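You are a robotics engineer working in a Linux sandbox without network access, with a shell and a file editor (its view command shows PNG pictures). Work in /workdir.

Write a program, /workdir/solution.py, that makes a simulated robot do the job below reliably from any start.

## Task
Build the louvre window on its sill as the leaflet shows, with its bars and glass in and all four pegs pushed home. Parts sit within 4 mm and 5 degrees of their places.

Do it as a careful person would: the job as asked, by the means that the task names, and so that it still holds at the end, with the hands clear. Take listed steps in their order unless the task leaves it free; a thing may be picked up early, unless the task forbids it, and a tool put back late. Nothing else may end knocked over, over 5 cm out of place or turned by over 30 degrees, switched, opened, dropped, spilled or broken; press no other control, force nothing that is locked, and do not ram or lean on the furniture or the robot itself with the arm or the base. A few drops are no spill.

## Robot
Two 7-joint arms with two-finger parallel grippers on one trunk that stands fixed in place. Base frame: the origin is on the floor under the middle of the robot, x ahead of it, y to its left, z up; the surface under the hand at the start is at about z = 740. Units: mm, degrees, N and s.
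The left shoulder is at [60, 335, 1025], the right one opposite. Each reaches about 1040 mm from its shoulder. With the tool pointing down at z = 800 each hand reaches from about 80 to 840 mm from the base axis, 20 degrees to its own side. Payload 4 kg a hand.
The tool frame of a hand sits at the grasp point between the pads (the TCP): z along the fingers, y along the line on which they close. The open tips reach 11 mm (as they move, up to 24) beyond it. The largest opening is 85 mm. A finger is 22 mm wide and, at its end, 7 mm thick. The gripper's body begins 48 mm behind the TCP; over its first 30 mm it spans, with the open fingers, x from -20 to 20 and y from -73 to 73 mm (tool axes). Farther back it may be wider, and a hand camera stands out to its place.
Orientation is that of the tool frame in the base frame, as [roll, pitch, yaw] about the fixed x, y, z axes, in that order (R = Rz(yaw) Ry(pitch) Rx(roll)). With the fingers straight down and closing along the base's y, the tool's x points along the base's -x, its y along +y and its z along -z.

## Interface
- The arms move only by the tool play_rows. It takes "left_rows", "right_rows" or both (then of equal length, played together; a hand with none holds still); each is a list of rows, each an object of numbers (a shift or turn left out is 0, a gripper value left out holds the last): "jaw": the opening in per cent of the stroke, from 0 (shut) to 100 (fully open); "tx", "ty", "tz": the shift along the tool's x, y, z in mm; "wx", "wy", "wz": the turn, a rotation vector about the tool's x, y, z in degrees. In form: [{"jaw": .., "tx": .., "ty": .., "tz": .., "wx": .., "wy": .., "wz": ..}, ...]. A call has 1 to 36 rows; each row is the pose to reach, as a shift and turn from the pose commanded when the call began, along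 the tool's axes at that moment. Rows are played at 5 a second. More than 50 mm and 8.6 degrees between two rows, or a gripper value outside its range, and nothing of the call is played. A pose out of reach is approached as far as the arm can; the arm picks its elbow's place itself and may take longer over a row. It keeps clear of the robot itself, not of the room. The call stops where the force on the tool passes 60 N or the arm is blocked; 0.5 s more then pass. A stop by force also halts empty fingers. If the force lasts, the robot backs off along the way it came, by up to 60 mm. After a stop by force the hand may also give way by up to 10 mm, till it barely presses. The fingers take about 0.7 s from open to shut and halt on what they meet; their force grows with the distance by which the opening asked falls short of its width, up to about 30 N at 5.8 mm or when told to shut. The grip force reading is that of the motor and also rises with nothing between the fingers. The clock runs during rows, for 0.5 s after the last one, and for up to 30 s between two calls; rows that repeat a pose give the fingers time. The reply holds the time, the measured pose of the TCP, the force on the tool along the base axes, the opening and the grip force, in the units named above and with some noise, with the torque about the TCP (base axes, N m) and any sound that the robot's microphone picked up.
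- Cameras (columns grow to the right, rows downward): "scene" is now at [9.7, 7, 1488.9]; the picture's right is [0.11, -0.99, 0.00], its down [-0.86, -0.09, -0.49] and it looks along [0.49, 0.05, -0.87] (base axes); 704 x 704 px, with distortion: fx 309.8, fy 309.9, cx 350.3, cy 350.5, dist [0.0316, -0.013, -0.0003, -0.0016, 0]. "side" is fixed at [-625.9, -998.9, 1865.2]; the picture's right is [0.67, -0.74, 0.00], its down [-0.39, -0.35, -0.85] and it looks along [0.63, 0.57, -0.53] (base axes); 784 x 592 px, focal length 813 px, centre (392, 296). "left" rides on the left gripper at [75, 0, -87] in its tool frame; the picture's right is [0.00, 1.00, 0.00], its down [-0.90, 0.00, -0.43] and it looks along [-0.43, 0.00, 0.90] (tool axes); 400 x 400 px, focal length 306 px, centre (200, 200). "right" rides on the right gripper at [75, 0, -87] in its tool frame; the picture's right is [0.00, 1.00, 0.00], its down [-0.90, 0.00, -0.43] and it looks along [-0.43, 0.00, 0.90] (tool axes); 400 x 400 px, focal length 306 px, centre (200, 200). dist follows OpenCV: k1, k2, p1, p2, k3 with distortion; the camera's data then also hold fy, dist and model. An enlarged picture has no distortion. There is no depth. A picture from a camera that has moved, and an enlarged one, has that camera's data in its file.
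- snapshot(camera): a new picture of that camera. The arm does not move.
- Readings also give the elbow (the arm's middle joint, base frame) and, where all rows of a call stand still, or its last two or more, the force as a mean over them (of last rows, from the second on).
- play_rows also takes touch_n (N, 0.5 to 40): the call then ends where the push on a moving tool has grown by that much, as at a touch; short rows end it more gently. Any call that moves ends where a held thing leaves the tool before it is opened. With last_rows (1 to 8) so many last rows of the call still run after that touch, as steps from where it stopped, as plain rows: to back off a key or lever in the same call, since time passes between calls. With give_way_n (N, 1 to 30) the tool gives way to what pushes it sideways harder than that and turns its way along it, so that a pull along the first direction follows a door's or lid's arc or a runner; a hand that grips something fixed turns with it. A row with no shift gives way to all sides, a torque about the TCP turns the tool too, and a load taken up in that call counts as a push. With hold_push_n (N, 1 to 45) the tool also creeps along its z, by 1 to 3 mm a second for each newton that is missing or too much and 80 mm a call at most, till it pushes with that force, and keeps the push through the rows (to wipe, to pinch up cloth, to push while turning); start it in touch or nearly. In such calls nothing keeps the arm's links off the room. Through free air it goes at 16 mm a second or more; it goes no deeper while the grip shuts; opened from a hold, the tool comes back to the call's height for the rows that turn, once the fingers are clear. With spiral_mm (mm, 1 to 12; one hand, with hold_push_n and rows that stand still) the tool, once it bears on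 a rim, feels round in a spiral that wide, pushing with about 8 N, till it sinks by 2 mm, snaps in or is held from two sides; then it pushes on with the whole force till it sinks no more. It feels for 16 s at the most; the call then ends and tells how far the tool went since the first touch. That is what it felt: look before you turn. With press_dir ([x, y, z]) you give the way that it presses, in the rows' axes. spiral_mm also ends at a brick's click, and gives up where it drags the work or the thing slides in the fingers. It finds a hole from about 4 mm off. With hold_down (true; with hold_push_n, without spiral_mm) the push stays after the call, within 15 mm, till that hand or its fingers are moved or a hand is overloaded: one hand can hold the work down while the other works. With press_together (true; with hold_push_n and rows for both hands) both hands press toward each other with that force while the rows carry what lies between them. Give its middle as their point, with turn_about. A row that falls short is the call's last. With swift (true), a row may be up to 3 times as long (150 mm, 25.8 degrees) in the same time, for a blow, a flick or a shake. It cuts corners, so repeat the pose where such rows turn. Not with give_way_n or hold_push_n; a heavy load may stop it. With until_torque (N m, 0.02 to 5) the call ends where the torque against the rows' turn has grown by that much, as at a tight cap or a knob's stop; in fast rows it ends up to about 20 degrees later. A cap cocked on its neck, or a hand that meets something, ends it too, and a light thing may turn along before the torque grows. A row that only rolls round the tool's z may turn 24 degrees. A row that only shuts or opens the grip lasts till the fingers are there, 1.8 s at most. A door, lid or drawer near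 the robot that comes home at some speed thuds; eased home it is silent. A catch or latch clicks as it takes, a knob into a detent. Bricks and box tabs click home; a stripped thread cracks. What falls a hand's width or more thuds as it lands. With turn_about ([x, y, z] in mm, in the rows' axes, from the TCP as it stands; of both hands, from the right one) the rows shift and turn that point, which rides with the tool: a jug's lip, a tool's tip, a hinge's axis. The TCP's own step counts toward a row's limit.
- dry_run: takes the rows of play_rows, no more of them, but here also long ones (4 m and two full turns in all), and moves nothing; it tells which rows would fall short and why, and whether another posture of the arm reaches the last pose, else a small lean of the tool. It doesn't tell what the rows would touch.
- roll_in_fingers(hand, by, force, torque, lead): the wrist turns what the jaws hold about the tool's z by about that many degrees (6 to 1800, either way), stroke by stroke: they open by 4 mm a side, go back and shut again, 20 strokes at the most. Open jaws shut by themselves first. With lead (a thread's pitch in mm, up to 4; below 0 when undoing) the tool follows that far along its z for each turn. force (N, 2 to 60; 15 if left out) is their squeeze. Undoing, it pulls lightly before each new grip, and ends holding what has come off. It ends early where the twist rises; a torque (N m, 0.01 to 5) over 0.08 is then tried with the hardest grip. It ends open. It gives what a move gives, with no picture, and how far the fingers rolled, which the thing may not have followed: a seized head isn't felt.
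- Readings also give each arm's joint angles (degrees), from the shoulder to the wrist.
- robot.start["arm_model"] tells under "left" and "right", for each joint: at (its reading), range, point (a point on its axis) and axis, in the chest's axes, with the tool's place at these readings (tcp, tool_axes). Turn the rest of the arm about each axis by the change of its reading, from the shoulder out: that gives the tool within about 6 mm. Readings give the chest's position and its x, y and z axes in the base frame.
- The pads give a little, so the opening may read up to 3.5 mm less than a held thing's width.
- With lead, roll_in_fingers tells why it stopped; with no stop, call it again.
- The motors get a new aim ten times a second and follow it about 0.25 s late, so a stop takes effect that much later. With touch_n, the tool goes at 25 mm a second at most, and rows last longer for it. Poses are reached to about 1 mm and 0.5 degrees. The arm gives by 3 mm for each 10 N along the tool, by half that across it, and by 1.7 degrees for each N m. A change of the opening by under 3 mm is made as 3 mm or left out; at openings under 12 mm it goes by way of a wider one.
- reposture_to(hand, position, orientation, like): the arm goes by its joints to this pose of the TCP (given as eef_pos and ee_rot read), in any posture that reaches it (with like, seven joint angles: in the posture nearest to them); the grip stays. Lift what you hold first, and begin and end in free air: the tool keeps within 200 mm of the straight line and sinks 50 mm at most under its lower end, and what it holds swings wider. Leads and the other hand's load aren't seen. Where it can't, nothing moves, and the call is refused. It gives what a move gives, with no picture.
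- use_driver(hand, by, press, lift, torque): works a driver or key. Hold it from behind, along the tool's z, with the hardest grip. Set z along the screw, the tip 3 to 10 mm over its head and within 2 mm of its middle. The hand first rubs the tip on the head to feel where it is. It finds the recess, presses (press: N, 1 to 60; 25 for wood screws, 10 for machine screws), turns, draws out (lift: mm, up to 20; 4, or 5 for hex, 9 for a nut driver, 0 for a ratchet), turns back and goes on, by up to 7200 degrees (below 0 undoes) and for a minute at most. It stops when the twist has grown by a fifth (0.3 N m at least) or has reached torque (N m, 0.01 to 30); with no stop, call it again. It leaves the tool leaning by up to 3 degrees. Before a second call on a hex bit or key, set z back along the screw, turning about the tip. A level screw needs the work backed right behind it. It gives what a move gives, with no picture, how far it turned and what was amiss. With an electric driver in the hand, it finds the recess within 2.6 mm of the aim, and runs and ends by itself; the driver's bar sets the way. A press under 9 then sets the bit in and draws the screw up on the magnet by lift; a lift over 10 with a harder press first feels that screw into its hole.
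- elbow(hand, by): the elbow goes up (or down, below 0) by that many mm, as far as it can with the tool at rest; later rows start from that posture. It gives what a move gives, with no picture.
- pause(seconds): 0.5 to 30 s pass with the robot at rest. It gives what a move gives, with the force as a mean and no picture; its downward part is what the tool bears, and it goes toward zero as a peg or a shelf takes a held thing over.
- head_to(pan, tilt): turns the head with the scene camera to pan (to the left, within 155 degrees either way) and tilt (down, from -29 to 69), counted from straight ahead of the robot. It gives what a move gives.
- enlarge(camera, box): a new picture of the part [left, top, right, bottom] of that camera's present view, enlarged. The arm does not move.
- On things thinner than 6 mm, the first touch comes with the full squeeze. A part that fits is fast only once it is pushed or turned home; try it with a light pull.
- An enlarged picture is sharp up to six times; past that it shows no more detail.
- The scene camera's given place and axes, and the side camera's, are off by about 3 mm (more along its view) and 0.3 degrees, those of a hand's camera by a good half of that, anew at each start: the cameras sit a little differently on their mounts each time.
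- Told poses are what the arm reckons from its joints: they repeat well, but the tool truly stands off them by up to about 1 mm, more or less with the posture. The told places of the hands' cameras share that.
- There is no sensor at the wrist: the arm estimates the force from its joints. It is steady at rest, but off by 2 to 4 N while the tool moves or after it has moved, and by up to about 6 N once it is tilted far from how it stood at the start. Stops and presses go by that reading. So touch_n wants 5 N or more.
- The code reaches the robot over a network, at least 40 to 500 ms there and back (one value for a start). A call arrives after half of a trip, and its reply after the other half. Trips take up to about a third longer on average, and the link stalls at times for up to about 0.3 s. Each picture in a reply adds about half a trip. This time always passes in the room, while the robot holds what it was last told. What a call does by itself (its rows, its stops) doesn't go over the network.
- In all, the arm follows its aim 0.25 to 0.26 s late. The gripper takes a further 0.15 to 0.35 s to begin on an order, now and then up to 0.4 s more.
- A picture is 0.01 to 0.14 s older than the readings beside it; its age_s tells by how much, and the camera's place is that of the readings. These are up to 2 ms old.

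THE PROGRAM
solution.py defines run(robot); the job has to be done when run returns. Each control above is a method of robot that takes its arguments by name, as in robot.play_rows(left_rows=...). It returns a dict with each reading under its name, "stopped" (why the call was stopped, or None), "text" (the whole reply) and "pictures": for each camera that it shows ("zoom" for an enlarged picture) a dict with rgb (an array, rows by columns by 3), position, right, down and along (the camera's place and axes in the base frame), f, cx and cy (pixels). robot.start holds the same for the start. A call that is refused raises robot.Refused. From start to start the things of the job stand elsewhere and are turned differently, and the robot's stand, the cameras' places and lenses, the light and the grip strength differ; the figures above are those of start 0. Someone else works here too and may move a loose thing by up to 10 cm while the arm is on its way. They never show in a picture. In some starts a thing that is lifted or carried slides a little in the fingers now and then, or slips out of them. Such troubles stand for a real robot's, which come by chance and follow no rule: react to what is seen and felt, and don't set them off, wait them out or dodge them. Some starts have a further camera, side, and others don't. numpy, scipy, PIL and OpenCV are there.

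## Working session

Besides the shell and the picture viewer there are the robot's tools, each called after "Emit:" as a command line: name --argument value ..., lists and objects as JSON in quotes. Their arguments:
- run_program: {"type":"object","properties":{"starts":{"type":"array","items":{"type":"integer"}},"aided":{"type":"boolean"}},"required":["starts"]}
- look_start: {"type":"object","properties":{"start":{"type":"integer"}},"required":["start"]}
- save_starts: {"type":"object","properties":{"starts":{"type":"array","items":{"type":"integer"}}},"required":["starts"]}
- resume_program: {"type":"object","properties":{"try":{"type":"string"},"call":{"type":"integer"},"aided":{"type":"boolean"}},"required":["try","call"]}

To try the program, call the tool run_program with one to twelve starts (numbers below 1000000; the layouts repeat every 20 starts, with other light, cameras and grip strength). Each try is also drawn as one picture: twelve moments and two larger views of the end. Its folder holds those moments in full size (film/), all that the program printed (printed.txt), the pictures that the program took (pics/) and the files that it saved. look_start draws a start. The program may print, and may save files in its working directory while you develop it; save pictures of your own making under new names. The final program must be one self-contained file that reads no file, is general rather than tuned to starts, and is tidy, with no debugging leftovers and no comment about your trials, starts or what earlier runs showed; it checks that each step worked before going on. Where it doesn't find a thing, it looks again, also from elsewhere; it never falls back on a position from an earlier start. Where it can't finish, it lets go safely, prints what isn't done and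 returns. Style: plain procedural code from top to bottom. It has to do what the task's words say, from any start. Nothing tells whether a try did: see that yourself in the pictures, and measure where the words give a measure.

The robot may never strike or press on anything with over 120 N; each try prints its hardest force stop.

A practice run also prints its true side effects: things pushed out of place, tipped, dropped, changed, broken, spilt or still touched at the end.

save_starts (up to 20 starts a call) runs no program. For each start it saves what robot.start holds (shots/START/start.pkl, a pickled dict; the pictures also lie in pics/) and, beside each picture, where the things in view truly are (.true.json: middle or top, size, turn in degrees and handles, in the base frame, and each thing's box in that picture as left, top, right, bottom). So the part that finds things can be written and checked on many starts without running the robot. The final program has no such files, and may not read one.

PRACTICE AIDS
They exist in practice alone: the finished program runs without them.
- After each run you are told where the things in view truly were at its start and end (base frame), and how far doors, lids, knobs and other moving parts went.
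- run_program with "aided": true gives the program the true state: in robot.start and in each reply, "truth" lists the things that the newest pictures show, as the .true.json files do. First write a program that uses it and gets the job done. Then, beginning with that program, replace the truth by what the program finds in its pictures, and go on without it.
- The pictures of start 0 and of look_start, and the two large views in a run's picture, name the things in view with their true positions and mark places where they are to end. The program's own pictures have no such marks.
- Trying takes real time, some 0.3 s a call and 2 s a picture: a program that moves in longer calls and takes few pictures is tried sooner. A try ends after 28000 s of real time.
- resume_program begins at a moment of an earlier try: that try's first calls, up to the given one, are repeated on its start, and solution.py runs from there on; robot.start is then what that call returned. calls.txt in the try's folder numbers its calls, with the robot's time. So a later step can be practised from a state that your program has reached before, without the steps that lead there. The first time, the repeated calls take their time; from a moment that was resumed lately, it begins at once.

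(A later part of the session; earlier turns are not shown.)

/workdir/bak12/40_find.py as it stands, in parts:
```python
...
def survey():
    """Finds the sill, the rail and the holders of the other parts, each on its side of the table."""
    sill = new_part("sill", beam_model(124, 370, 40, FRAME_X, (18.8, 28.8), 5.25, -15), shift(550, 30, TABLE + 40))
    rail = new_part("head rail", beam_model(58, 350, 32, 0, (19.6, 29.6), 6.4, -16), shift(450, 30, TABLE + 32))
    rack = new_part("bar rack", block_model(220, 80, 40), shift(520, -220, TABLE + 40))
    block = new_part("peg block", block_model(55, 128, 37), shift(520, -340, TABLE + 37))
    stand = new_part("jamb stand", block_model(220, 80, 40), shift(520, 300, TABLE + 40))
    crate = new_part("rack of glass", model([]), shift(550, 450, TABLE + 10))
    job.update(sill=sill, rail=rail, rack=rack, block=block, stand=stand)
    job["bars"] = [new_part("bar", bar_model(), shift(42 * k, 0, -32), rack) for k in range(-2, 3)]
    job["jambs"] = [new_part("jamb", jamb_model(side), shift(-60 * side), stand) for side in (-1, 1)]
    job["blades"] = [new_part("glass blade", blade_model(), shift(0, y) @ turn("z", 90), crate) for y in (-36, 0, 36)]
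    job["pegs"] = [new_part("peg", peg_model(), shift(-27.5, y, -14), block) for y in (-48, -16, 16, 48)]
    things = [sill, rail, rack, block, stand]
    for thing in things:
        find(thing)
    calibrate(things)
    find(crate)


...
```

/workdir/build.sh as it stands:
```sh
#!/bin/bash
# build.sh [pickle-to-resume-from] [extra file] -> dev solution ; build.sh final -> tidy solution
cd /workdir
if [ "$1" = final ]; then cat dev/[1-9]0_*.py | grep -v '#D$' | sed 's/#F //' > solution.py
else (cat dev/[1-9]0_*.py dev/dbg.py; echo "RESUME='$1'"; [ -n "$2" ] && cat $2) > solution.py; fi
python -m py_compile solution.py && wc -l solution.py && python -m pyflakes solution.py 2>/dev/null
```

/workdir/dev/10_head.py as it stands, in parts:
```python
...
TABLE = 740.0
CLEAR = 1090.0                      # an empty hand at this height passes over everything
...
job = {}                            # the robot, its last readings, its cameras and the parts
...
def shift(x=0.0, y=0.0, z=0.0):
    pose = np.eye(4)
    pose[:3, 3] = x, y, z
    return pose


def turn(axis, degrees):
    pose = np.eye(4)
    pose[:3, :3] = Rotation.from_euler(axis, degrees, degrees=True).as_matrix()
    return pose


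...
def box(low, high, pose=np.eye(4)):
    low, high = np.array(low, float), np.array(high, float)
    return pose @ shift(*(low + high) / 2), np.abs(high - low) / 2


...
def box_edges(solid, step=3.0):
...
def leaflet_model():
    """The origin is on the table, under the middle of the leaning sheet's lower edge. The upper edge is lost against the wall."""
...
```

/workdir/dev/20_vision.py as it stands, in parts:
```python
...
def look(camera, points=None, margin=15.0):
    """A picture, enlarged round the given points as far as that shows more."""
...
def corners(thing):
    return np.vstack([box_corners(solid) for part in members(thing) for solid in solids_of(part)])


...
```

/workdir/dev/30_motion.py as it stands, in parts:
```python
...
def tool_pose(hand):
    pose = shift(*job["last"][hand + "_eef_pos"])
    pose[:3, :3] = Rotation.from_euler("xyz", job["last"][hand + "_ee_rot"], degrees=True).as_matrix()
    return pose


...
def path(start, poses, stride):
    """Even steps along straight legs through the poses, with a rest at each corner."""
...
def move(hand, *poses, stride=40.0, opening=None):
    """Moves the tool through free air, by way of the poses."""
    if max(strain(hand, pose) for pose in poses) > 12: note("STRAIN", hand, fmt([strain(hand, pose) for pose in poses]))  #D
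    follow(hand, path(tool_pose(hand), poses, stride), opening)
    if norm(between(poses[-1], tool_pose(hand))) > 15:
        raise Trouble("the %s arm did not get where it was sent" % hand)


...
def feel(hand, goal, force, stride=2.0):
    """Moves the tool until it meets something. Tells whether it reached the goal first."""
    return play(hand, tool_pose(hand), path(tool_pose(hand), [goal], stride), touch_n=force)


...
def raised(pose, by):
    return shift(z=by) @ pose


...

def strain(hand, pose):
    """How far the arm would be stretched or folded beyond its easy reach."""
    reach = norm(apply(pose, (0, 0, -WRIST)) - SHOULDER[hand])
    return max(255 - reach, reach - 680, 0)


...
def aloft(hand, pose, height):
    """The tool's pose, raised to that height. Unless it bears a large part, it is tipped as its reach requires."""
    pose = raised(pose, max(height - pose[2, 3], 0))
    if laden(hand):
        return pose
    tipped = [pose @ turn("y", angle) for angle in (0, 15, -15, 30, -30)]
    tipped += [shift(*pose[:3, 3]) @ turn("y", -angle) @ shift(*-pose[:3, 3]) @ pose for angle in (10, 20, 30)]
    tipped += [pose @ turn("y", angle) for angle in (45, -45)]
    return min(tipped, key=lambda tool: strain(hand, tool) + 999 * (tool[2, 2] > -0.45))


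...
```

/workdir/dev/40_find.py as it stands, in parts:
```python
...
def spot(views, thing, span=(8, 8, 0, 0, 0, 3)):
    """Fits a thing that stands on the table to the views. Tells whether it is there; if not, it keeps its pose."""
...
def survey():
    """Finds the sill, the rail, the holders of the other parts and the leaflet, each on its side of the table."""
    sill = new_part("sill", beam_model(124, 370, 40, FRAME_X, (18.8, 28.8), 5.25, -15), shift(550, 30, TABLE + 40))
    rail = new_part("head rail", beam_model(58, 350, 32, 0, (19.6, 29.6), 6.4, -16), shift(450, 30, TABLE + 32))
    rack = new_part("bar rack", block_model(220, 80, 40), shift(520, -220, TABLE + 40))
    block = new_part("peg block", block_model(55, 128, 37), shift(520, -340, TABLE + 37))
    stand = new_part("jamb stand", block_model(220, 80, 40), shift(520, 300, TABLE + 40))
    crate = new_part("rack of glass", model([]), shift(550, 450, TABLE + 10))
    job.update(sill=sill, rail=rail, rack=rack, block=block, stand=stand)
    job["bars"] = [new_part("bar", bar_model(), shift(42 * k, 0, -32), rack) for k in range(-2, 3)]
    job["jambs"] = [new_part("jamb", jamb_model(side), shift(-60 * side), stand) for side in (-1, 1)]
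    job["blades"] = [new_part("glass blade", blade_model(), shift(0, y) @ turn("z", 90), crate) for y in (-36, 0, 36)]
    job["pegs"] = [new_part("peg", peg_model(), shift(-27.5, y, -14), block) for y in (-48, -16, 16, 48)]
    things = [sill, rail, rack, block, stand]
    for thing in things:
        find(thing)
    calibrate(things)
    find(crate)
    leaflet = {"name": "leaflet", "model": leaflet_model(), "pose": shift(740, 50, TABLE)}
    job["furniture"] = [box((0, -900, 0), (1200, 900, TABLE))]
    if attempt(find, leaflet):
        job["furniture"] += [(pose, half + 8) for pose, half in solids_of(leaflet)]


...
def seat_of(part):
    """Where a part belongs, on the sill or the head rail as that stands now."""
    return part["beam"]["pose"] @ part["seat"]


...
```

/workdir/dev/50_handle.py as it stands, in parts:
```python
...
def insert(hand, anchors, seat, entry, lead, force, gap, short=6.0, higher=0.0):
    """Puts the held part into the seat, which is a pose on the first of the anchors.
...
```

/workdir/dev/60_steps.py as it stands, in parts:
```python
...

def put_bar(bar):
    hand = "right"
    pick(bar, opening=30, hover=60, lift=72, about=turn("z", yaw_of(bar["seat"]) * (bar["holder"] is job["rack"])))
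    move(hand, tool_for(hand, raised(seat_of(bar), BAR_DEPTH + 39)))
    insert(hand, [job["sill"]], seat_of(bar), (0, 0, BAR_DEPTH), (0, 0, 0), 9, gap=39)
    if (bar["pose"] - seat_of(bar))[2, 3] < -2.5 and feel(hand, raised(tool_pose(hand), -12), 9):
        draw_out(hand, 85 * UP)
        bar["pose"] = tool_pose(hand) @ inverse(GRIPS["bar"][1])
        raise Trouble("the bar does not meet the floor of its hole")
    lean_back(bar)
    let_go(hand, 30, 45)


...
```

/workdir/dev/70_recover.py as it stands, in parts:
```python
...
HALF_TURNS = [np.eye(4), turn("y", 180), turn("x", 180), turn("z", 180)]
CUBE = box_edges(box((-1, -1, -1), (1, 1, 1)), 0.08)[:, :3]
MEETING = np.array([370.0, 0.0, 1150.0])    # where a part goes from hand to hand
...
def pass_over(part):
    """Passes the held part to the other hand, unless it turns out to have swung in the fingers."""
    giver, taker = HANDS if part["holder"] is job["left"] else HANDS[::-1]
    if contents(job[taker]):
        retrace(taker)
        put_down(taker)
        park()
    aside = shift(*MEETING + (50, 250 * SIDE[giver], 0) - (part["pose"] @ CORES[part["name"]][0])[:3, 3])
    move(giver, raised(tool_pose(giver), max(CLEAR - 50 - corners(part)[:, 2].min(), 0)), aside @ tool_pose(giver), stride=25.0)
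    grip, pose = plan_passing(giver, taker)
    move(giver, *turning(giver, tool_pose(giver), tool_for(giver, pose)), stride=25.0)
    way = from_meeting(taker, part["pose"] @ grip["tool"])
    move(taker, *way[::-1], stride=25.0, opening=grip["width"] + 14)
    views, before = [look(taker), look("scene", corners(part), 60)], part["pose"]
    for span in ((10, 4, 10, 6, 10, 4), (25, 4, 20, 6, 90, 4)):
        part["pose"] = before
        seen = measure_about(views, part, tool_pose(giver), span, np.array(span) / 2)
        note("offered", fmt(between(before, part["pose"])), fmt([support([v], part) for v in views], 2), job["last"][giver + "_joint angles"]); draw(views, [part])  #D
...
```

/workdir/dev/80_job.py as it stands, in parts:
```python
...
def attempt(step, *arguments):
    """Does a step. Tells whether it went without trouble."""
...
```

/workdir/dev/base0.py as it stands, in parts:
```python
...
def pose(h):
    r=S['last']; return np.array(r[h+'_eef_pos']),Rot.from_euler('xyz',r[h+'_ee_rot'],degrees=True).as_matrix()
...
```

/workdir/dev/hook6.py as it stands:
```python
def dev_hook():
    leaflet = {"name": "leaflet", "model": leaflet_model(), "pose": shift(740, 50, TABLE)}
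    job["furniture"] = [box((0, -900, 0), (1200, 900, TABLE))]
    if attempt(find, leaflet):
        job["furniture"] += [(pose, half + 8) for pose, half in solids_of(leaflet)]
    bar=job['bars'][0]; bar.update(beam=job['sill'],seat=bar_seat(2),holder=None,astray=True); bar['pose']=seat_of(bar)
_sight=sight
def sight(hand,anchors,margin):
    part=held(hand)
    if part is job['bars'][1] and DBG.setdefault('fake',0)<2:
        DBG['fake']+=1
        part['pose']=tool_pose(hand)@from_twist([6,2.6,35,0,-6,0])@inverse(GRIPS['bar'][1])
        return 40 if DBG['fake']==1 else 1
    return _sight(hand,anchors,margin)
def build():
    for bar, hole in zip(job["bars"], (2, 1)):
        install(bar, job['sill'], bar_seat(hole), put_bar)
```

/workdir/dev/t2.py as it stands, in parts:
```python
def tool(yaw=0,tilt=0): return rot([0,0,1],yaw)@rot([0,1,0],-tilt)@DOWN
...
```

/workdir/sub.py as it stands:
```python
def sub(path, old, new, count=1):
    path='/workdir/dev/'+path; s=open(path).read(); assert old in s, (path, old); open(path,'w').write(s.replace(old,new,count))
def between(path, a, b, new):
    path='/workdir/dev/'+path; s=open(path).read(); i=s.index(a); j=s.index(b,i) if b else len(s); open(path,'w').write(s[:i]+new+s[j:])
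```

Emit:
resume_program --try "092_start167" --call 62

```text
start 167: the program ran to its end; ended at 731 s after 189 calls; force stops 0; side effects: none; picture: runs/094_start167/film.png
truly, at the start (base frame, mm): window sill middle [584.0, 49.0, 760.0], turned -91.0 degrees; left jamb middle [468.0, 301.0, 885.0], turned -84.0 degrees; right jamb middle [586.0, 327.0, 885.0], turned -84.0 degrees; burglar bar middle [375.0, -209.0, 875.0], turned -86.0 degrees; burglar bar middle [418.0, -201.0, 875.0], turned -86.0 degrees; burglar bar middle [459.0, -203.0, 875.0], turned -86.0 degrees; burglar bar middle [501.0, -195.0, 875.0], turned -86.0 degrees; burglar bar middle [543.0, -197.0, 875.0], turned -86.0 degrees; glass blade middle [624.0, 503.0, 788.0], turned 21.0 degrees; glass blade middle [636.0, 470.0, 788.0], turned 21.0 degrees; glass blade middle [649.0, 436.0, 788.0], turned 21.0 degrees; head rail middle [366.0, 47.0, 756.0], turned -92.0 degrees; frame peg middle [421.0, -314.0, 763.0], turned -61.0 degrees; frame peg middle [437.0, -342.0, 763.0], turned -61.0 degrees; frame peg middle [452.0, -370.0, 763.0], turned -61.0 degrees; frame peg middle [468.0, -397.0, 763.0], turned -61.0 degrees
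truly, at the end (base frame, mm): window sill middle [584.0, 49.0, 760.0], turned -91.0 degrees; left jamb middle [468.0, 301.0, 885.0], turned -84.0 degrees; right jamb middle [586.0, 327.0, 885.0], turned -84.0 degrees; burglar bar middle [575.0, 137.0, 877.0], turned 169.0 degrees; burglar bar middle [718.0, 91.0, 745.0], turned 155.0 degrees; burglar bar middle [459.0, -203.0, 875.0], turned -86.0 degrees; burglar bar middle [501.0, -195.0, 875.0], turned -86.0 degrees; burglar bar middle [543.0, -197.0, 875.0], turned -86.0 degrees; glass blade middle [624.0, 503.0, 788.0], turned 21.0 degrees; glass blade middle [636.0, 470.0, 788.0], turned 21.0 degrees; glass blade middle [649.0, 436.0, 788.0], turned 21.0 degrees; head rail middle [366.0, 47.0, 756.0], turned -92.0 degrees; frame peg middle [421.0, -314.0, 763.0], turned -61.0 degrees; frame peg middle [437.0, -342.0, 763.0], turned -61.0 degrees; frame peg middle [452.0, -370.0, 763.0], turned -61.0 degrees; frame peg middle [468.0, -397.0, 763.0], turned -61.0 degrees
Stopping, as cannot find the bar.
Not in place: head rail, bar, bar, bar, bar, jamb, jamb, glass blade, glass blade, glass blade, peg, peg, peg, peg.
```

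```bash
cd /workdir && cut -c1-190 runs/094_start167/log.txt | grep -v "DRY\|spot [bpj]" | head -64
```

```text
1 spot leaflet [1] [744.2 78.5 740.0][0.00 -0.00 -9.39] [4.2 28.5 0.0 0.0 -0.0 -9.4] 1.00
2 spot leaflet [2] [744.6 78.6 740.0][0.00 -0.00 -9.46] [0.4 0.2 0.0 0.0 -0.0 -0.1] 0.90
2 ==== SAVE bar1_0 call 2
15 hunt [9, 11, 13, 15] [719.1 146.4 744.5][-62.16 -0.10 -113.83] 0.65
23 hunt [17, 19, 21, 23] [718.5 145.7 746.9][9.93 -0.23 -113.81] 0.68
23 hunt [17, 19, 21, 23] [719.3 145.8 742.4][-170.28 0.13 -113.92] 0.66
23 recognise [719.2 145.2 743.5][5.39 0.09 -113.79] [0.80 0.80 0.76 0.76] [0.88 0.86 0.88 0.85]
24 plan left 125 False 0 9.2 [717.3 146.0 764.5][-174.61 0.09 -113.79] 1
27 near [0.89 0.90 0.87 0.84 0.68]
29 seize [-0.7 -0.2 -1.2 -0.0 0.2 0.1]
29 grip bar [-1.7 0.6 3.9] [4.9, 65.9, -27.6, 53.5, 28.1, 60.6, 84.7]
31 STRAIN left [55.0 0.0]
32 plan right 19 True  10 [356.9 -50.9 1252.3][165.46 46.52 -134.99] 1
38 offered [-1.9 -1.2 -0.9 -0.3 0.0 -0.1] [0.87 0.95] [-27.2, -1.9, -33.1, 121.5, -76.0, 64.8, 124.2]
40 seize [-0.0 -0.3 -0.5 -0.3 -0.0 -0.1]
40 grip bar [-1.5 -1.7 1.4] [-59.8, 35.4, -133.0, 98.3, 32.0, 58.0, 158.9]
43 reposture left [-27.3, 13.9, -22.0, 67.1, 5.2, 100.4, 157.1] [145.1, 380.9, 1433.9]
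44     -> [-49.4, 20.3, -60.0, 66.8, 18.1, 102.2, 144.8] [145.2, 443.0, 1420.9] [450.2 410.0 1179.8][179.80 0.00 -149.80]
46 spot sill [46] [583.3 49.9 780.0][-0.00 0.00 -0.95] [0.0 -0.1 -0.0 -0.0 0.0 0.0] 1.00
46 ==== SAVE bar1_1 call 46
50 sight [49, 50] [-0.1 1.1 -1.6 -0.1 0.4 0.1] held [0.98] agreed [1.00] [1.00 0.96] anchors [1.00 1.00] ['[-0.5 1.2 0.3]', '[-0.1 -0.0 0.2]']
53 lined [-0.02 0.18 0.25] [0.28 -0.02 0.01] [-116.1, -47.4, -132.2, 51.7, -26.4, 70.4, 161.7]
53 in [0.02 0.19 35.25 0.28 -0.02 0.01] [-0.9 0.0 2.9]
54 in [0.04 -0.23 0.15 0.28 -0.02 0.01] [-1.7 1.1 6.0]
59 reposture right [-166.5, -15.6, -138.3, 67.0, -10.7, 101.2, 175.2] [169.9, -285.9, 1429.1]
60     -> [-50.0, 20.6, -61.0, 66.9, 18.4, 102.2, 144.4] [145.0, -445.0, 1421.0] [450.0 -409.6 1179.3][180.00 0.00 149.70]
61 spot sill [61] [583.2 50.0 780.0][-0.00 0.00 -0.95] [-0.0 0.0 -0.0 -0.0 0.0 0.0] 1.00
61 inspect bar 61 [0.0 -0.0 0.0 0.1 1.1 -0.0] [1.00] True
61 ==== SAVE bar2_0 call 61
65 grip bar [1.1 0.8 1.6] [6.3, 0.2, -14.9, 122.1, 3.9, 35.9, 170.6]
69 STRAIN right [16.4]
73 lined [-0.46 -0.00 -0.19] [0.38 0.20 0.17] [35.4, 41.9, -21.0, 46.4, 24.0, 81.3, 138.7]
73 in [-0.45 0.07 34.81 0.38 0.20 0.17] [0.2 2.7 -1.3]
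74 in [-0.38 -0.14 -3.79 0.38 0.20 0.17] [-0.5 0.0 0.0]
75    > play_rows ('r', '[569.4 89.2 1021.4]', '[-0.5 0.5 2.9]', 10.0) stopped in row 6 (right hand): TOUCH
81 reposture right [-15.4, 12.0, -4.7, 68.5, 0.9, 99.4, 161.0] [142.0, -357.9, 1436.0]
82     -> [-49.5, 20.4, -60.2, 66.7, 18.0, 102.3, 145.1] [144.8, -443.1, 1421.1] [449.6 -409.7 1180.0][-179.90 -0.10 150.10]
83 spot sill [83] [583.3 50.0 780.0][-0.00 0.00 -0.95] [0.0 0.0 -0.0 -0.0 0.0 -0.0] 1.00
83 inspect bar 83 [0.0 0.0 0.0 -1.5 1.9 0.0] [0.25] True
84 spot sill [84] [583.3 50.0 780.0][-0.00 0.00 -0.95] [-0.0 -0.0 -0.0 -0.0 0.0 0.0] 1.00
84 inspect bar 84 [0.0 0.0 0.0 -1.5 1.9 -0.0] [0.26] True
84 ==== SAVE bar2_1 call 84
97 hunt [91, 93, 95, 97] [717.1 91.6 743.6][-156.90 0.21 -114.51] 0.65
105 hunt [99, 101, 103, 105] [717.3 90.8 741.4][95.52 0.10 -114.55] 0.67
105 hunt [99, 101, 103, 105] [717.5 91.1 741.7][174.46 -0.24 65.40] 0.65
105 recognise [717.3 91.0 743.8][91.10 -0.23 -114.51] [0.62 0.62 0.62 0.62] [0.89 0.73 0.88 0.88]
113 hunt [107, 109, 111, 113] [717.2 91.8 746.9][-76.12 -0.82 -114.71] 0.65
113 hunt [107, 109, 111, 113] [716.0 89.2 747.1][-100.11 0.13 65.46] 0.66
113 recognise [717.1 90.9 744.1][-104.81 0.10 65.57] [0.64 0.64 0.64 0.64] [0.91 0.78 0.88 0.88]
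121 hunt [115, 117, 119, 121] [716.9 91.1 743.8][157.64 0.28 65.40] 0.67
129 hunt [123, 125, 127, 129] [718.0 94.2 746.6][-9.28 0.97 65.59] 0.65
129 hunt [123, 125, 127, 129] [718.3 94.2 746.0][-99.95 0.81 65.58] 0.66
129 recognise [717.5 91.1 743.8][-8.97 -0.07 65.53] [0.61 0.61 0.61 0.61] [0.91 0.85 0.86 0.86]
137 hunt [131, 133, 135, 137] [717.7 91.7 741.6][-174.87 -0.14 -114.63] 0.64
137 hunt [131, 133, 135, 137] [717.6 91.7 742.2][95.45 -0.44 -114.73] 0.65
137 recognise [717.3 91.1 743.9][-177.27 -0.09 -114.51] [0.63 0.63 0.59 0.59] [0.93 0.74 0.87 0.88]
145 hunt [139, 141, 143, 145] [872.2 504.7 861.7][78.67 -32.12 -147.68] 0.24
153 hunt [147, 149, 151, 153] [989.4 538.1 799.2][56.32 -22.59 -109.22] 0.41
153 hunt [147, 149, 151, 153] [973.2 585.9 800.4][-29.27 -25.56 -127.18] 0.39
153 recognise [984.0 595.7 792.2][-28.62 -26.03 -129.13] [0.45 0.45 0.55 0.55] [0.92 0.38 0.34 0.32]
161 hunt [155, 157, 159, 161] [1034.6 590.1 741.2][178.87 -0.11 -89.91] 0.58
161 hunt [155, 157, 159, 161] [1030.7 583.8 743.3][-142.05 -0.17 -90.18] 0.58
161 recognise [1033.7 583.7 740.3][-140.81 -0.06 -89.88] [0.30 0.30 0.33 0.33] [0.63 0.68 0.52 0.58]
169 hunt [163, 165, 167, 169] [543.0 -199.1 887.2][-46.20 88.76 -73.60] 0.24
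```

```bash
cd /workdir && grep -n CUBE dev/[1-9]0_*.py && python - <<'E'
import sys
sys.path.insert(0,'/workdir')
from sub import *
sub('70_recover.py','CUBE = box_edges(box((-1, -1, -1), (1, 1, 1)), 0.08)[:, :3]','CUBE = np.array(list(itertools.product(np.linspace(-1, 1, 25), (-1, 0, 1), (-1, 0, 1))))')
sub('60_steps.py','''    if (bar["pose"] - seat_of(bar))[2, 3] < -2.5 and feel(hand, raised(tool_pose(hand), -12), 9):
''','''    if not meets_floor(bar):
''')
sub('60_steps.py','''def put_bar(bar):''','''def meets_floor(bar):
    """Tells whether the floor of its hole stops the held bar. One that has sunk past its seat is pushed on a little."""
    def depth():
        return (seat_of(bar) - bar["pose"])[2, 3]
    if depth() > 2.5:
        feel("right", raised(tool_pose("right"), depth() - 9), 9)
    return depth() < 7.5


def put_bar(bar):''')
E
./build.sh /workdir/runs/092_start167/job_survey.pkl dev/hook6.py
```

```text
dev/70_recover.py:11:CUBE = box_edges(box((-1, -1, -1), (1, 1, 1)), 0.08)[:, :3]
dev/70_recover.py:91:            free = ~inside(apply(part["pose"] @ core, 0.7 * half * CUBE), solids_but(part))
2076 solution.py
```

Emit:
resume_program --try "092_start167" --call 62

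```text
start 167: the program ran to its end; ended at 345 s after 183 calls; force stops 0; side effects: none; picture: runs/095_start167/film.png
truly, at the start (base frame, mm): window sill middle [584.0, 49.0, 760.0], turned -91.0 degrees; left jamb middle [468.0, 301.0, 885.0], turned -84.0 degrees; right jamb middle [586.0, 327.0, 885.0], turned -84.0 degrees; burglar bar middle [375.0, -209.0, 875.0], turned -86.0 degrees; burglar bar middle [418.0, -201.0, 875.0], turned -86.0 degrees; burglar bar middle [459.0, -203.0, 875.0], turned -86.0 degrees; burglar bar middle [501.0, -195.0, 875.0], turned -86.0 degrees; burglar bar middle [543.0, -197.0, 875.0], turned -86.0 degrees; glass blade middle [624.0, 503.0, 788.0], turned 21.0 degrees; glass blade middle [636.0, 470.0, 788.0], turned 21.0 degrees; glass blade middle [649.0, 436.0, 788.0], turned 21.0 degrees; head rail middle [366.0, 47.0, 756.0], turned -92.0 degrees; frame peg middle [421.0, -314.0, 763.0], turned -61.0 degrees; frame peg middle [437.0, -342.0, 763.0], turned -61.0 degrees; frame peg middle [452.0, -370.0, 763.0], turned -61.0 degrees; frame peg middle [468.0, -397.0, 763.0], turned -61.0 degrees
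truly, at the end (base frame, mm): window sill middle [584.0, 49.0, 760.0], turned -91.0 degrees; left jamb middle [468.0, 301.0, 885.0], turned -84.0 degrees; right jamb middle [586.0, 327.0, 885.0], turned -84.0 degrees; burglar bar middle [721.0, 149.0, 745.0], turned 157.0 degrees; burglar bar middle [418.0, -201.0, 875.0], turned -86.0 degrees; burglar bar middle [459.0, -203.0, 875.0], turned -86.0 degrees; burglar bar middle [501.0, -195.0, 875.0], turned -86.0 degrees; burglar bar middle [543.0, -197.0, 875.0], turned -86.0 degrees; glass blade middle [624.0, 503.0, 788.0], turned 21.0 degrees; glass blade middle [636.0, 470.0, 788.0], turned 21.0 degrees; glass blade middle [649.0, 436.0, 788.0], turned 21.0 degrees; head rail middle [366.0, 47.0, 756.0], turned -92.0 degrees; frame peg middle [421.0, -314.0, 763.0], turned -61.0 degrees; frame peg middle [437.0, -342.0, 763.0], turned -61.0 degrees; frame peg middle [452.0, -370.0, 763.0], turned -61.0 degrees; frame peg middle [468.0, -397.0, 763.0], turned -61.0 degrees
Trouble: the left arm did not get where it was sent.
Trouble: the left arm did not get where it was sent.
Trouble: the left arm did not get where it was sent.
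Trouble: the left arm did not get where it was sent.
Trouble: the left arm did not get where it was sent.
Trouble: the left arm did not get where it was sent.
Trouble: the left arm did not get where it was sent.
Trouble: the left arm did not get where it was sent.
Trouble: the left arm did not get where it was sent.
Trouble: the left arm did not get where it was sent.
Trouble: the left arm did not get where it was sent.
Trouble: the left arm did not get where it was sent.
Trouble: the left arm did not get where it was sent.
Trouble: the left arm did not get where it was sent.
Stopping, as the bar does not go home.
Not in place: head rail, bar, bar, bar, bar, bar, jamb, jamb, glass blade, glass blade, glass blade, peg, peg, peg, peg.
```

```bash
cd /workdir && cut -c1-190 $(ls -d runs/*_start167 | tail -1)/log.txt | grep -v "DRY\|spot [bpj]\|repost\|->" | head -64
```

```text
1 spot leaflet [1] [757.2 84.1 740.0][-0.00 -0.00 -9.46] [17.2 34.1 0.0 -0.0 0.0 -9.5] 0.72
2 spot leaflet [2] [756.4 85.0 740.0][-0.00 0.00 -9.47] [-0.9 0.8 0.0 -0.0 0.0 -0.0] 0.79
2 ==== SAVE bar1_0 call 2
15 hunt [9, 11, 13, 15] [719.2 146.2 743.5][117.79 -0.42 -113.92] 0.67
23 hunt [17, 19, 21, 23] [718.6 145.6 746.7][-99.71 -0.26 66.38] 0.69
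23 hunt [17, 19, 21, 23] [718.5 146.0 746.8][9.67 -0.02 -113.65] 0.68
23 recognise [719.1 145.2 743.4][11.84 0.11 -113.82] [0.79 0.79 0.79 0.79] [0.87 0.85 0.91 0.88]
24 plan left 171 False 0 9.2 [699.8 101.2 762.9][179.84 0.11 -113.82] 1
27 near [0.86 0.88 0.91 0.85 0.83]
31 seize [0.6 -0.5 -1.7 -0.1 0.1 0.3]
31 grip bar [-2.8 0.3 3.8] [7.5, 73.6, -44.4, 42.0, 43.9, 76.1, 77.6]
32 STRAIN left [18.3]
33 STRAIN left [89.6 0.0]
34 SHORT left [-24.5 -316.4 177.1 0.2 -0.3 0.1] [19.7, 68.2, -41.0, 1.1, 41.0, 111.2, 93.7] 1
35 SHORT left [-25.3 -314.6 168.8 0.5 -0.2 -0.5] [19.5, 67.5, -41.0, 1.2, 40.8, 111.6, 93.2] 1
36 SHORT left [-24.8 -313.5 164.1 0.7 -0.1 0.1] [19.5, 67.0, -41.0, 1.4, 40.7, 111.7, 93.6] 1
37 SHORT left [-24.7 -312.6 159.2 0.9 -0.1 -0.0] [19.5, 66.7, -41.0, 1.2, 40.6, 112.0, 93.6] 1
37 TROUBLE the left arm did not get where it was sent
37 time_s: 206.0
left_eef_pos: [696.2, 101.6, 1009.6]
left_ee_rot: [-179.6, 0.0, -114.0]
left_force: [-0.7, -0.4, -2.0]
left_wrist_torque: [0.06, -0.14, -0.05]
left_width: 9.6
left_grip_force: 34.6
left_joint angles: [19.5, 66.7, -41.0, 1.2, 40.6, 112.0, 93.6]
left_elbow: [425.3, 207.9, 1195.0]
left hand out of reach, approached as far as the arm can: row 1 (row 1: joint 4 at its end (1 is at the shoulder); short by 26.0 mm and 1.0 degrees)
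right_eef_pos: [450.1, -410.1, 1180.0]
right_ee_rot: [-180.0, 0.0, 150.2]
right_force: [-2.0, -0.1, 1.2]
right_wrist_torque: [0.03, -0.15, -0.15]
right_width: 30.0
right_grip_force: 0.0
right_joint angles: [-49.5, 20.3, -60.0, 66.7, 17.9, 102.2, 145.2]
right_elbow: [145.0, -443.0, 1421.1]
left joints allow a turn about the tool's z of: [80.0, -260.0]
chest position: [-0.0, -0.1, 1025.0]
chest axes: [[1.0, 0.0, -0.0001], [0.0, 1.0, 0.0], [0.0001, 0.0, 1.0]]
head pan, tilt: [5.8, 54.7]
37 ==== SAVE trouble37 call 37
41 SHORT left [0.8 7.2 -165.7 1.1 -0.1 0.0] [19.5, 66.3, -41.0, 1.2, 40.6, 112.2, 93.6] 1
43 spot sill [43] [583.4 50.0 780.0][-0.00 0.00 -0.95] [0.1 -0.1 -0.0 -0.0 0.0 0.0] 1.00
43 ==== SAVE bar1_1 call 43
43 STRAIN left [90.6 0.0]
44 SHORT left [-25.4 -316.1 176.4 0.2 0.0 -0.0] [19.5, 68.2, -40.1, 1.1, 39.9, 111.3, 93.8] 1
45 SHORT left [-25.1 -315.4 170.9 0.6 -0.2 -0.0] [18.5, 66.5, -41.3, 4.8, 40.2, 109.7, 92.2] 1
46 SHORT left [-25.6 -314.3 165.5 0.7 -0.2 -0.0] [19.5, 67.2, -40.7, 1.2, 40.6, 111.7, 93.7] 1
47 SHORT left [-24.7 -313.3 160.7 0.9 -0.1 -0.0] [19.5, 66.8, -40.7, 1.2, 40.5, 111.9, 93.7] 1
47 TROUBLE the left arm did not get where it was sent
47 time_s: 216.0
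left_eef_pos: [696.9, 101.6, 1008.0]
left_ee_rot: [-179.6, 0.1, -114.0]
left_force: [-2.4, 0.3, -1.7]
left_wrist_torque: [0.04, -0.38, -0.04]
left_width: 9.6
left_grip_force: 35.0
left_joint angles: [19.5, 66.8, -40.7, 1.2, 40.5, 111.9, 93.7]
left_elbow: [425.0, 207.9, 1193.9]
left hand out of reach, approached as far as the arm can: row 1 (row 1: joint 4 at its end (1 is at the shoulder); short by 27.0 mm and 1.0 degrees)
right_eef_pos: [450.1, -410.1, 1180.0]
right_ee_rot: [-180.0, 0.0, 150.2]
right_force: [-2.8, 0.1, 1.7]
right_wrist_torque: [-0.07, -0.42, -0.09]
```

```bash
cd /workdir && python - <<'E'
import sys
sys.path.insert(0,'/workdir')
from sub import *
sub('30_motion.py','''    tipped += [shift(*pose[:3, 3]) @ turn("y", -angle) @ shift(*-pose[:3, 3]) @ pose for angle in (10, 20, 30)]''','''    tipped += [leaned(pose, angle) for angle in (10, 20, 30)]''')
sub('30_motion.py','''def strain(hand, pose):''','''def leaned(tool, by):
    """The tool's pose, turned about the grasp point so that the wrist comes toward the robot."""
    return shift(*tool[:3, 3]) @ turn("y", -by) @ shift(*-tool[:3, 3]) @ tool


def strain(hand, pose):''')
sub('70_recover.py','''    move(giver, raised(tool_pose(giver), max(CLEAR - 50 - corners(part)[:, 2].min(), 0)), aside @ tool_pose(giver), stride=25.0)
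''','''    lifted = raised(tool_pose(giver), max(CLEAR - 50 - corners(part)[:, 2].min(), 0))
    lifted = min([raised(leaned(lifted, by), by) for by in (0, 8, 16, 24)], key=lambda tool: max(strain(giver, tool), 25))
    move(giver, lifted, aside @ tool_pose(giver), stride=25.0)
''')
sub('40_find.py','''    leaflet = {"name": "leaflet", "model": leaflet_model(), "pose": shift(740, 50, TABLE)}
    job["furniture"] = [box((0, -900, 0), (1200, 900, TABLE))]
    if attempt(find, leaflet):
''','''    find_furniture()


def find_furniture():
    """Notes what the hands have to keep clear of besides the parts: the table and the leaflet."""
    leaflet = {"name": "leaflet", "model": leaflet_model(), "pose": shift(740, 50, TABLE)}
    job["furniture"] = [box((0, -900, 0), (1200, 900, TABLE))]
    if attempt(find, leaflet):
        spot([look("scene", corners(leaflet), 40)], leaflet, (22, 15, 0, 0, 0, 1))
''')
sub('40_find.py','''"""Finds the sill, the rail, the holders of the other parts and the leaflet, each on its side of the table."""''','''"""Finds the sill, the rail and the holders of the other parts, each on its side of the table."""''')
E
python - <<'E'
s=open('/workdir/dev/hook6.py').read()
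a=s.index('    leaflet ='); b=s.index('    bar=job')
open('/workdir/dev/hook6.py','w').write(s[:a]+'    find_furniture()\n'+s[b:])
E
./build.sh /workdir/runs/092_start167/job_survey.pkl dev/hook6.py
```

```text
2086 solution.py
```

Emit:
resume_program --try "092_start167" --call 62

```text
start 167: the program ran to its end; ended at 779 s after 195 calls; force stops 0; side effects: none; picture: runs/096_start167/film.png
truly, at the start (base frame, mm): window sill middle [584.0, 49.0, 760.0], turned -91.0 degrees; left jamb middle [468.0, 301.0, 885.0], turned -84.0 degrees; right jamb middle [586.0, 327.0, 885.0], turned -84.0 degrees; burglar bar middle [375.0, -209.0, 875.0], turned -86.0 degrees; burglar bar middle [418.0, -201.0, 875.0], turned -86.0 degrees; burglar bar middle [459.0, -203.0, 875.0], turned -86.0 degrees; burglar bar middle [501.0, -195.0, 875.0], turned -86.0 degrees; burglar bar middle [543.0, -197.0, 875.0], turned -86.0 degrees; glass blade middle [624.0, 503.0, 788.0], turned 21.0 degrees; glass blade middle [636.0, 470.0, 788.0], turned 21.0 degrees; glass blade middle [649.0, 436.0, 788.0], turned 21.0 degrees; head rail middle [366.0, 47.0, 756.0], turned -92.0 degrees; frame peg middle [421.0, -314.0, 763.0], turned -61.0 degrees; frame peg middle [437.0, -342.0, 763.0], turned -61.0 degrees; frame peg middle [452.0, -370.0, 763.0], turned -61.0 degrees; frame peg middle [468.0, -397.0, 763.0], turned -61.0 degrees
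truly, at the end (base frame, mm): window sill middle [584.0, 49.0, 760.0], turned -91.0 degrees; left jamb middle [468.0, 301.0, 885.0], turned -84.0 degrees; right jamb middle [586.0, 327.0, 885.0], turned -84.0 degrees; burglar bar middle [576.0, 137.0, 877.0], turned -178.0 degrees; burglar bar middle [722.0, 87.0, 745.0], turned -24.0 degrees; burglar bar middle [459.0, -203.0, 875.0], turned -86.0 degrees; burglar bar middle [501.0, -195.0, 875.0], turned -86.0 degrees; burglar bar middle [543.0, -197.0, 875.0], turned -86.0 degrees; glass blade middle [624.0, 503.0, 788.0], turned 21.0 degrees; glass blade middle [636.0, 470.0, 788.0], turned 21.0 degrees; glass blade middle [649.0, 436.0, 788.0], turned 21.0 degrees; head rail middle [366.0, 47.0, 756.0], turned -92.0 degrees; frame peg middle [421.0, -314.0, 763.0], turned -61.0 degrees; frame peg middle [437.0, -342.0, 763.0], turned -61.0 degrees; frame peg middle [452.0, -370.0, 763.0], turned -61.0 degrees; frame peg middle [468.0, -397.0, 763.0], turned -61.0 degrees
Stopping, as cannot find the bar.
Not in place: head rail, bar, bar, bar, bar, jamb, jamb, glass blade, glass blade, glass blade, peg, peg, peg, peg.
```

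```bash
cd /workdir && cut -c1-170 $(ls -d runs/*_start167 | tail -1)/log.txt | grep "^[0-9]" | grep -v "DRY\|spot [bpjs]\|repost\|->" | head -54
```

```text
1 spot leaflet [1] [744.2 78.5 740.0][0.00 -0.00 -9.39] [4.2 28.5 0.0 0.0 -0.0 -9.4] 1.00
2 spot leaflet [2] [744.6 78.6 740.0][0.00 -0.00 -9.46] [0.4 0.2 0.0 0.0 -0.0 -0.1] 0.91
3 spot leaflet [3] [744.6 78.5 740.0][0.00 -0.00 -9.46] [0.0 -0.0 0.0 0.0 -0.0 0.0] 0.92
3 ==== SAVE bar1_0 call 3
16 hunt [10, 12, 14, 16] [718.4 145.5 744.2][-156.89 -0.63 -114.04] 0.67
24 hunt [18, 20, 22, 24] [718.9 144.8 742.0][168.81 0.14 66.18] 0.67
24 hunt [18, 20, 22, 24] [720.1 146.4 742.4][-69.12 -0.14 -113.84] 0.66
24 recognise [719.1 145.2 743.4][170.24 -0.07 66.19] [0.77 0.77 0.77 0.77] [0.86 0.88 0.88 0.86]
32 hunt [26, 28, 30, 32] [717.8 143.2 746.0][-99.38 -0.10 66.16] 0.69
32 hunt [26, 28, 30, 32] [719.0 145.2 741.8][85.46 -0.33 66.01] 0.66
32 recognise [719.0 145.2 743.5][84.87 0.00 66.13] [0.77 0.77 0.87 0.87] [0.86 0.89 0.83 0.85]
33 plan left 190 False 0 9.2 [699.8 101.2 763.1][179.13 -0.00 -113.87] 1
34 STRAIN left [0.0 0.0 15.1]
36 near [0.86 0.92 0.83 0.86 0.76]
36 STRAIN left [14.4]
37 STRAIN left [13.9]
39 seize [0.1 -0.2 -1.4 0.2 0.1 -0.2]
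39 grip bar [-2.5 1.1 2.9] [6.1, 75.6, -52.1, 41.3, 51.1, 78.8, 75.4]
40 STRAIN left [19.9]
41 STRAIN left [23.5 0.0]
42 plan right 21 True  10 [380.4 -40.5 1257.1][160.27 34.51 -134.86] 1
48 offered [-1.7 2.3 0.3 0.1 0.3 -0.7] [0.88 0.96] [-73.2, 29.2, -117.2, 121.7, -40.1, 15.8, 73.6]
50 seize [0.9 -1.3 -0.2 -0.2 0.1 0.1]
50 grip bar [-1.6 -1.9 2.7] [-36.3, 39.7, -121.1, 80.8, 34.0, 77.7, 159.2]
55 ==== SAVE bar1_1 call 55
59 sight [58, 59] [1.0 1.9 -1.7 -0.0 0.1 0.0] held [1.00] agreed [1.00] [1.00 0.99] anchors [1.00 1.00] ['[-1.0 1.4 -0.2]', '[-0.2 -0.0 0.2]']
62 lined [0.31 -0.22 0.12] [-0.06 -0.01 -0.04] [28.2, 52.5, -59.0, 50.4, 61.8, 82.7, 120.6]
62 in [0.26 -0.27 35.12 -0.06 -0.01 -0.04] [-0.8 1.0 1.8]
63    > play_rows ('r', '[572.5 136.5 991.1]', '[-1.3 -0.6 7.3]', 10.0) 
63 in [0.05 0.15 0.32 -0.06 -0.11 -0.14] [-1.3 -0.6 7.3]
64    > play_rows ('r', '[579.0 136.5 991.0]', '[-2.7 -0.2 6.9]', 10.0) 
69 inspect bar 69 [0.0 -0.0 0.0 0.0 1.3 -0.0] [0.98] True
69 ==== SAVE bar2_0 call 69
73 grip bar [-1.7 0.1 0.4] [-56.8, 13.7, -88.9, 121.2, 30.3, 40.3, 145.3]
77 STRAIN right [16.4]
80 lined [-0.14 -0.15 -0.41] [0.00 0.20 -0.04] [26.3, 48.9, -54.9, 44.9, 51.1, 89.5, 128.4]
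80 in [-0.16 -0.13 34.59 0.00 0.20 -0.04] [0.0 1.2 0.8]
81 in [0.19 -0.35 -3.91 -0.10 0.20 -0.07] [0.3 -0.1 1.1]
88 inspect bar 88 [-0.0 0.0 -0.0 -1.4 -0.3 -0.0] [0.26] True
89 inspect bar 89 [0.0 0.0 0.0 -1.4 0.7 0.0] [0.24] True
89 ==== SAVE bar2_1 call 89
102 hunt [96, 98, 100, 102] [720.9 88.1 743.4][154.69 0.37 65.52] 0.65
111 hunt [105, 107, 109, 111] [722.0 89.6 742.7][-80.15 0.00 -114.44] 0.65
111 hunt [105, 107, 109, 111] [722.0 89.4 742.6][-100.12 -0.15 65.54] 0.66
111 recognise [720.9 87.1 743.8][-86.32 -0.22 -114.49] [0.74 0.74 0.74 0.74] [0.90 0.88 0.91 0.88]
119 hunt [113, 115, 117, 119] [719.2 85.1 748.1][-80.66 -0.83 -114.45] 0.68
119 hunt [113, 115, 117, 119] [720.4 86.3 745.7][-10.06 1.86 65.18] 0.68
119 recognise [721.1 87.2 744.1][-11.17 -0.00 65.51] [0.74 0.74 0.74 0.74] [0.92 0.86 0.88 0.90]
127 hunt [121, 123, 125, 127] [719.6 85.5 744.1][-67.50 -0.71 -114.67] 0.70
135 hunt [129, 131, 133, 135] [721.0 87.8 746.5][-80.11 -0.10 -114.33] 0.68
135 hunt [129, 131, 133, 135] [720.3 86.3 746.5][-100.20 0.39 65.51] 0.68
135 recognise [721.0 87.2 744.0][-103.12 0.01 65.47] [0.74 0.74 0.74 0.74] [0.92 0.85 0.88 0.90]
143 hunt [137, 139, 141, 143] [720.0 87.0 747.7][10.02 0.56 -114.11] 0.67
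143 hunt [137, 139, 141, 143] [721.2 87.2 743.1][14.93 -0.52 -114.74] 0.67
```

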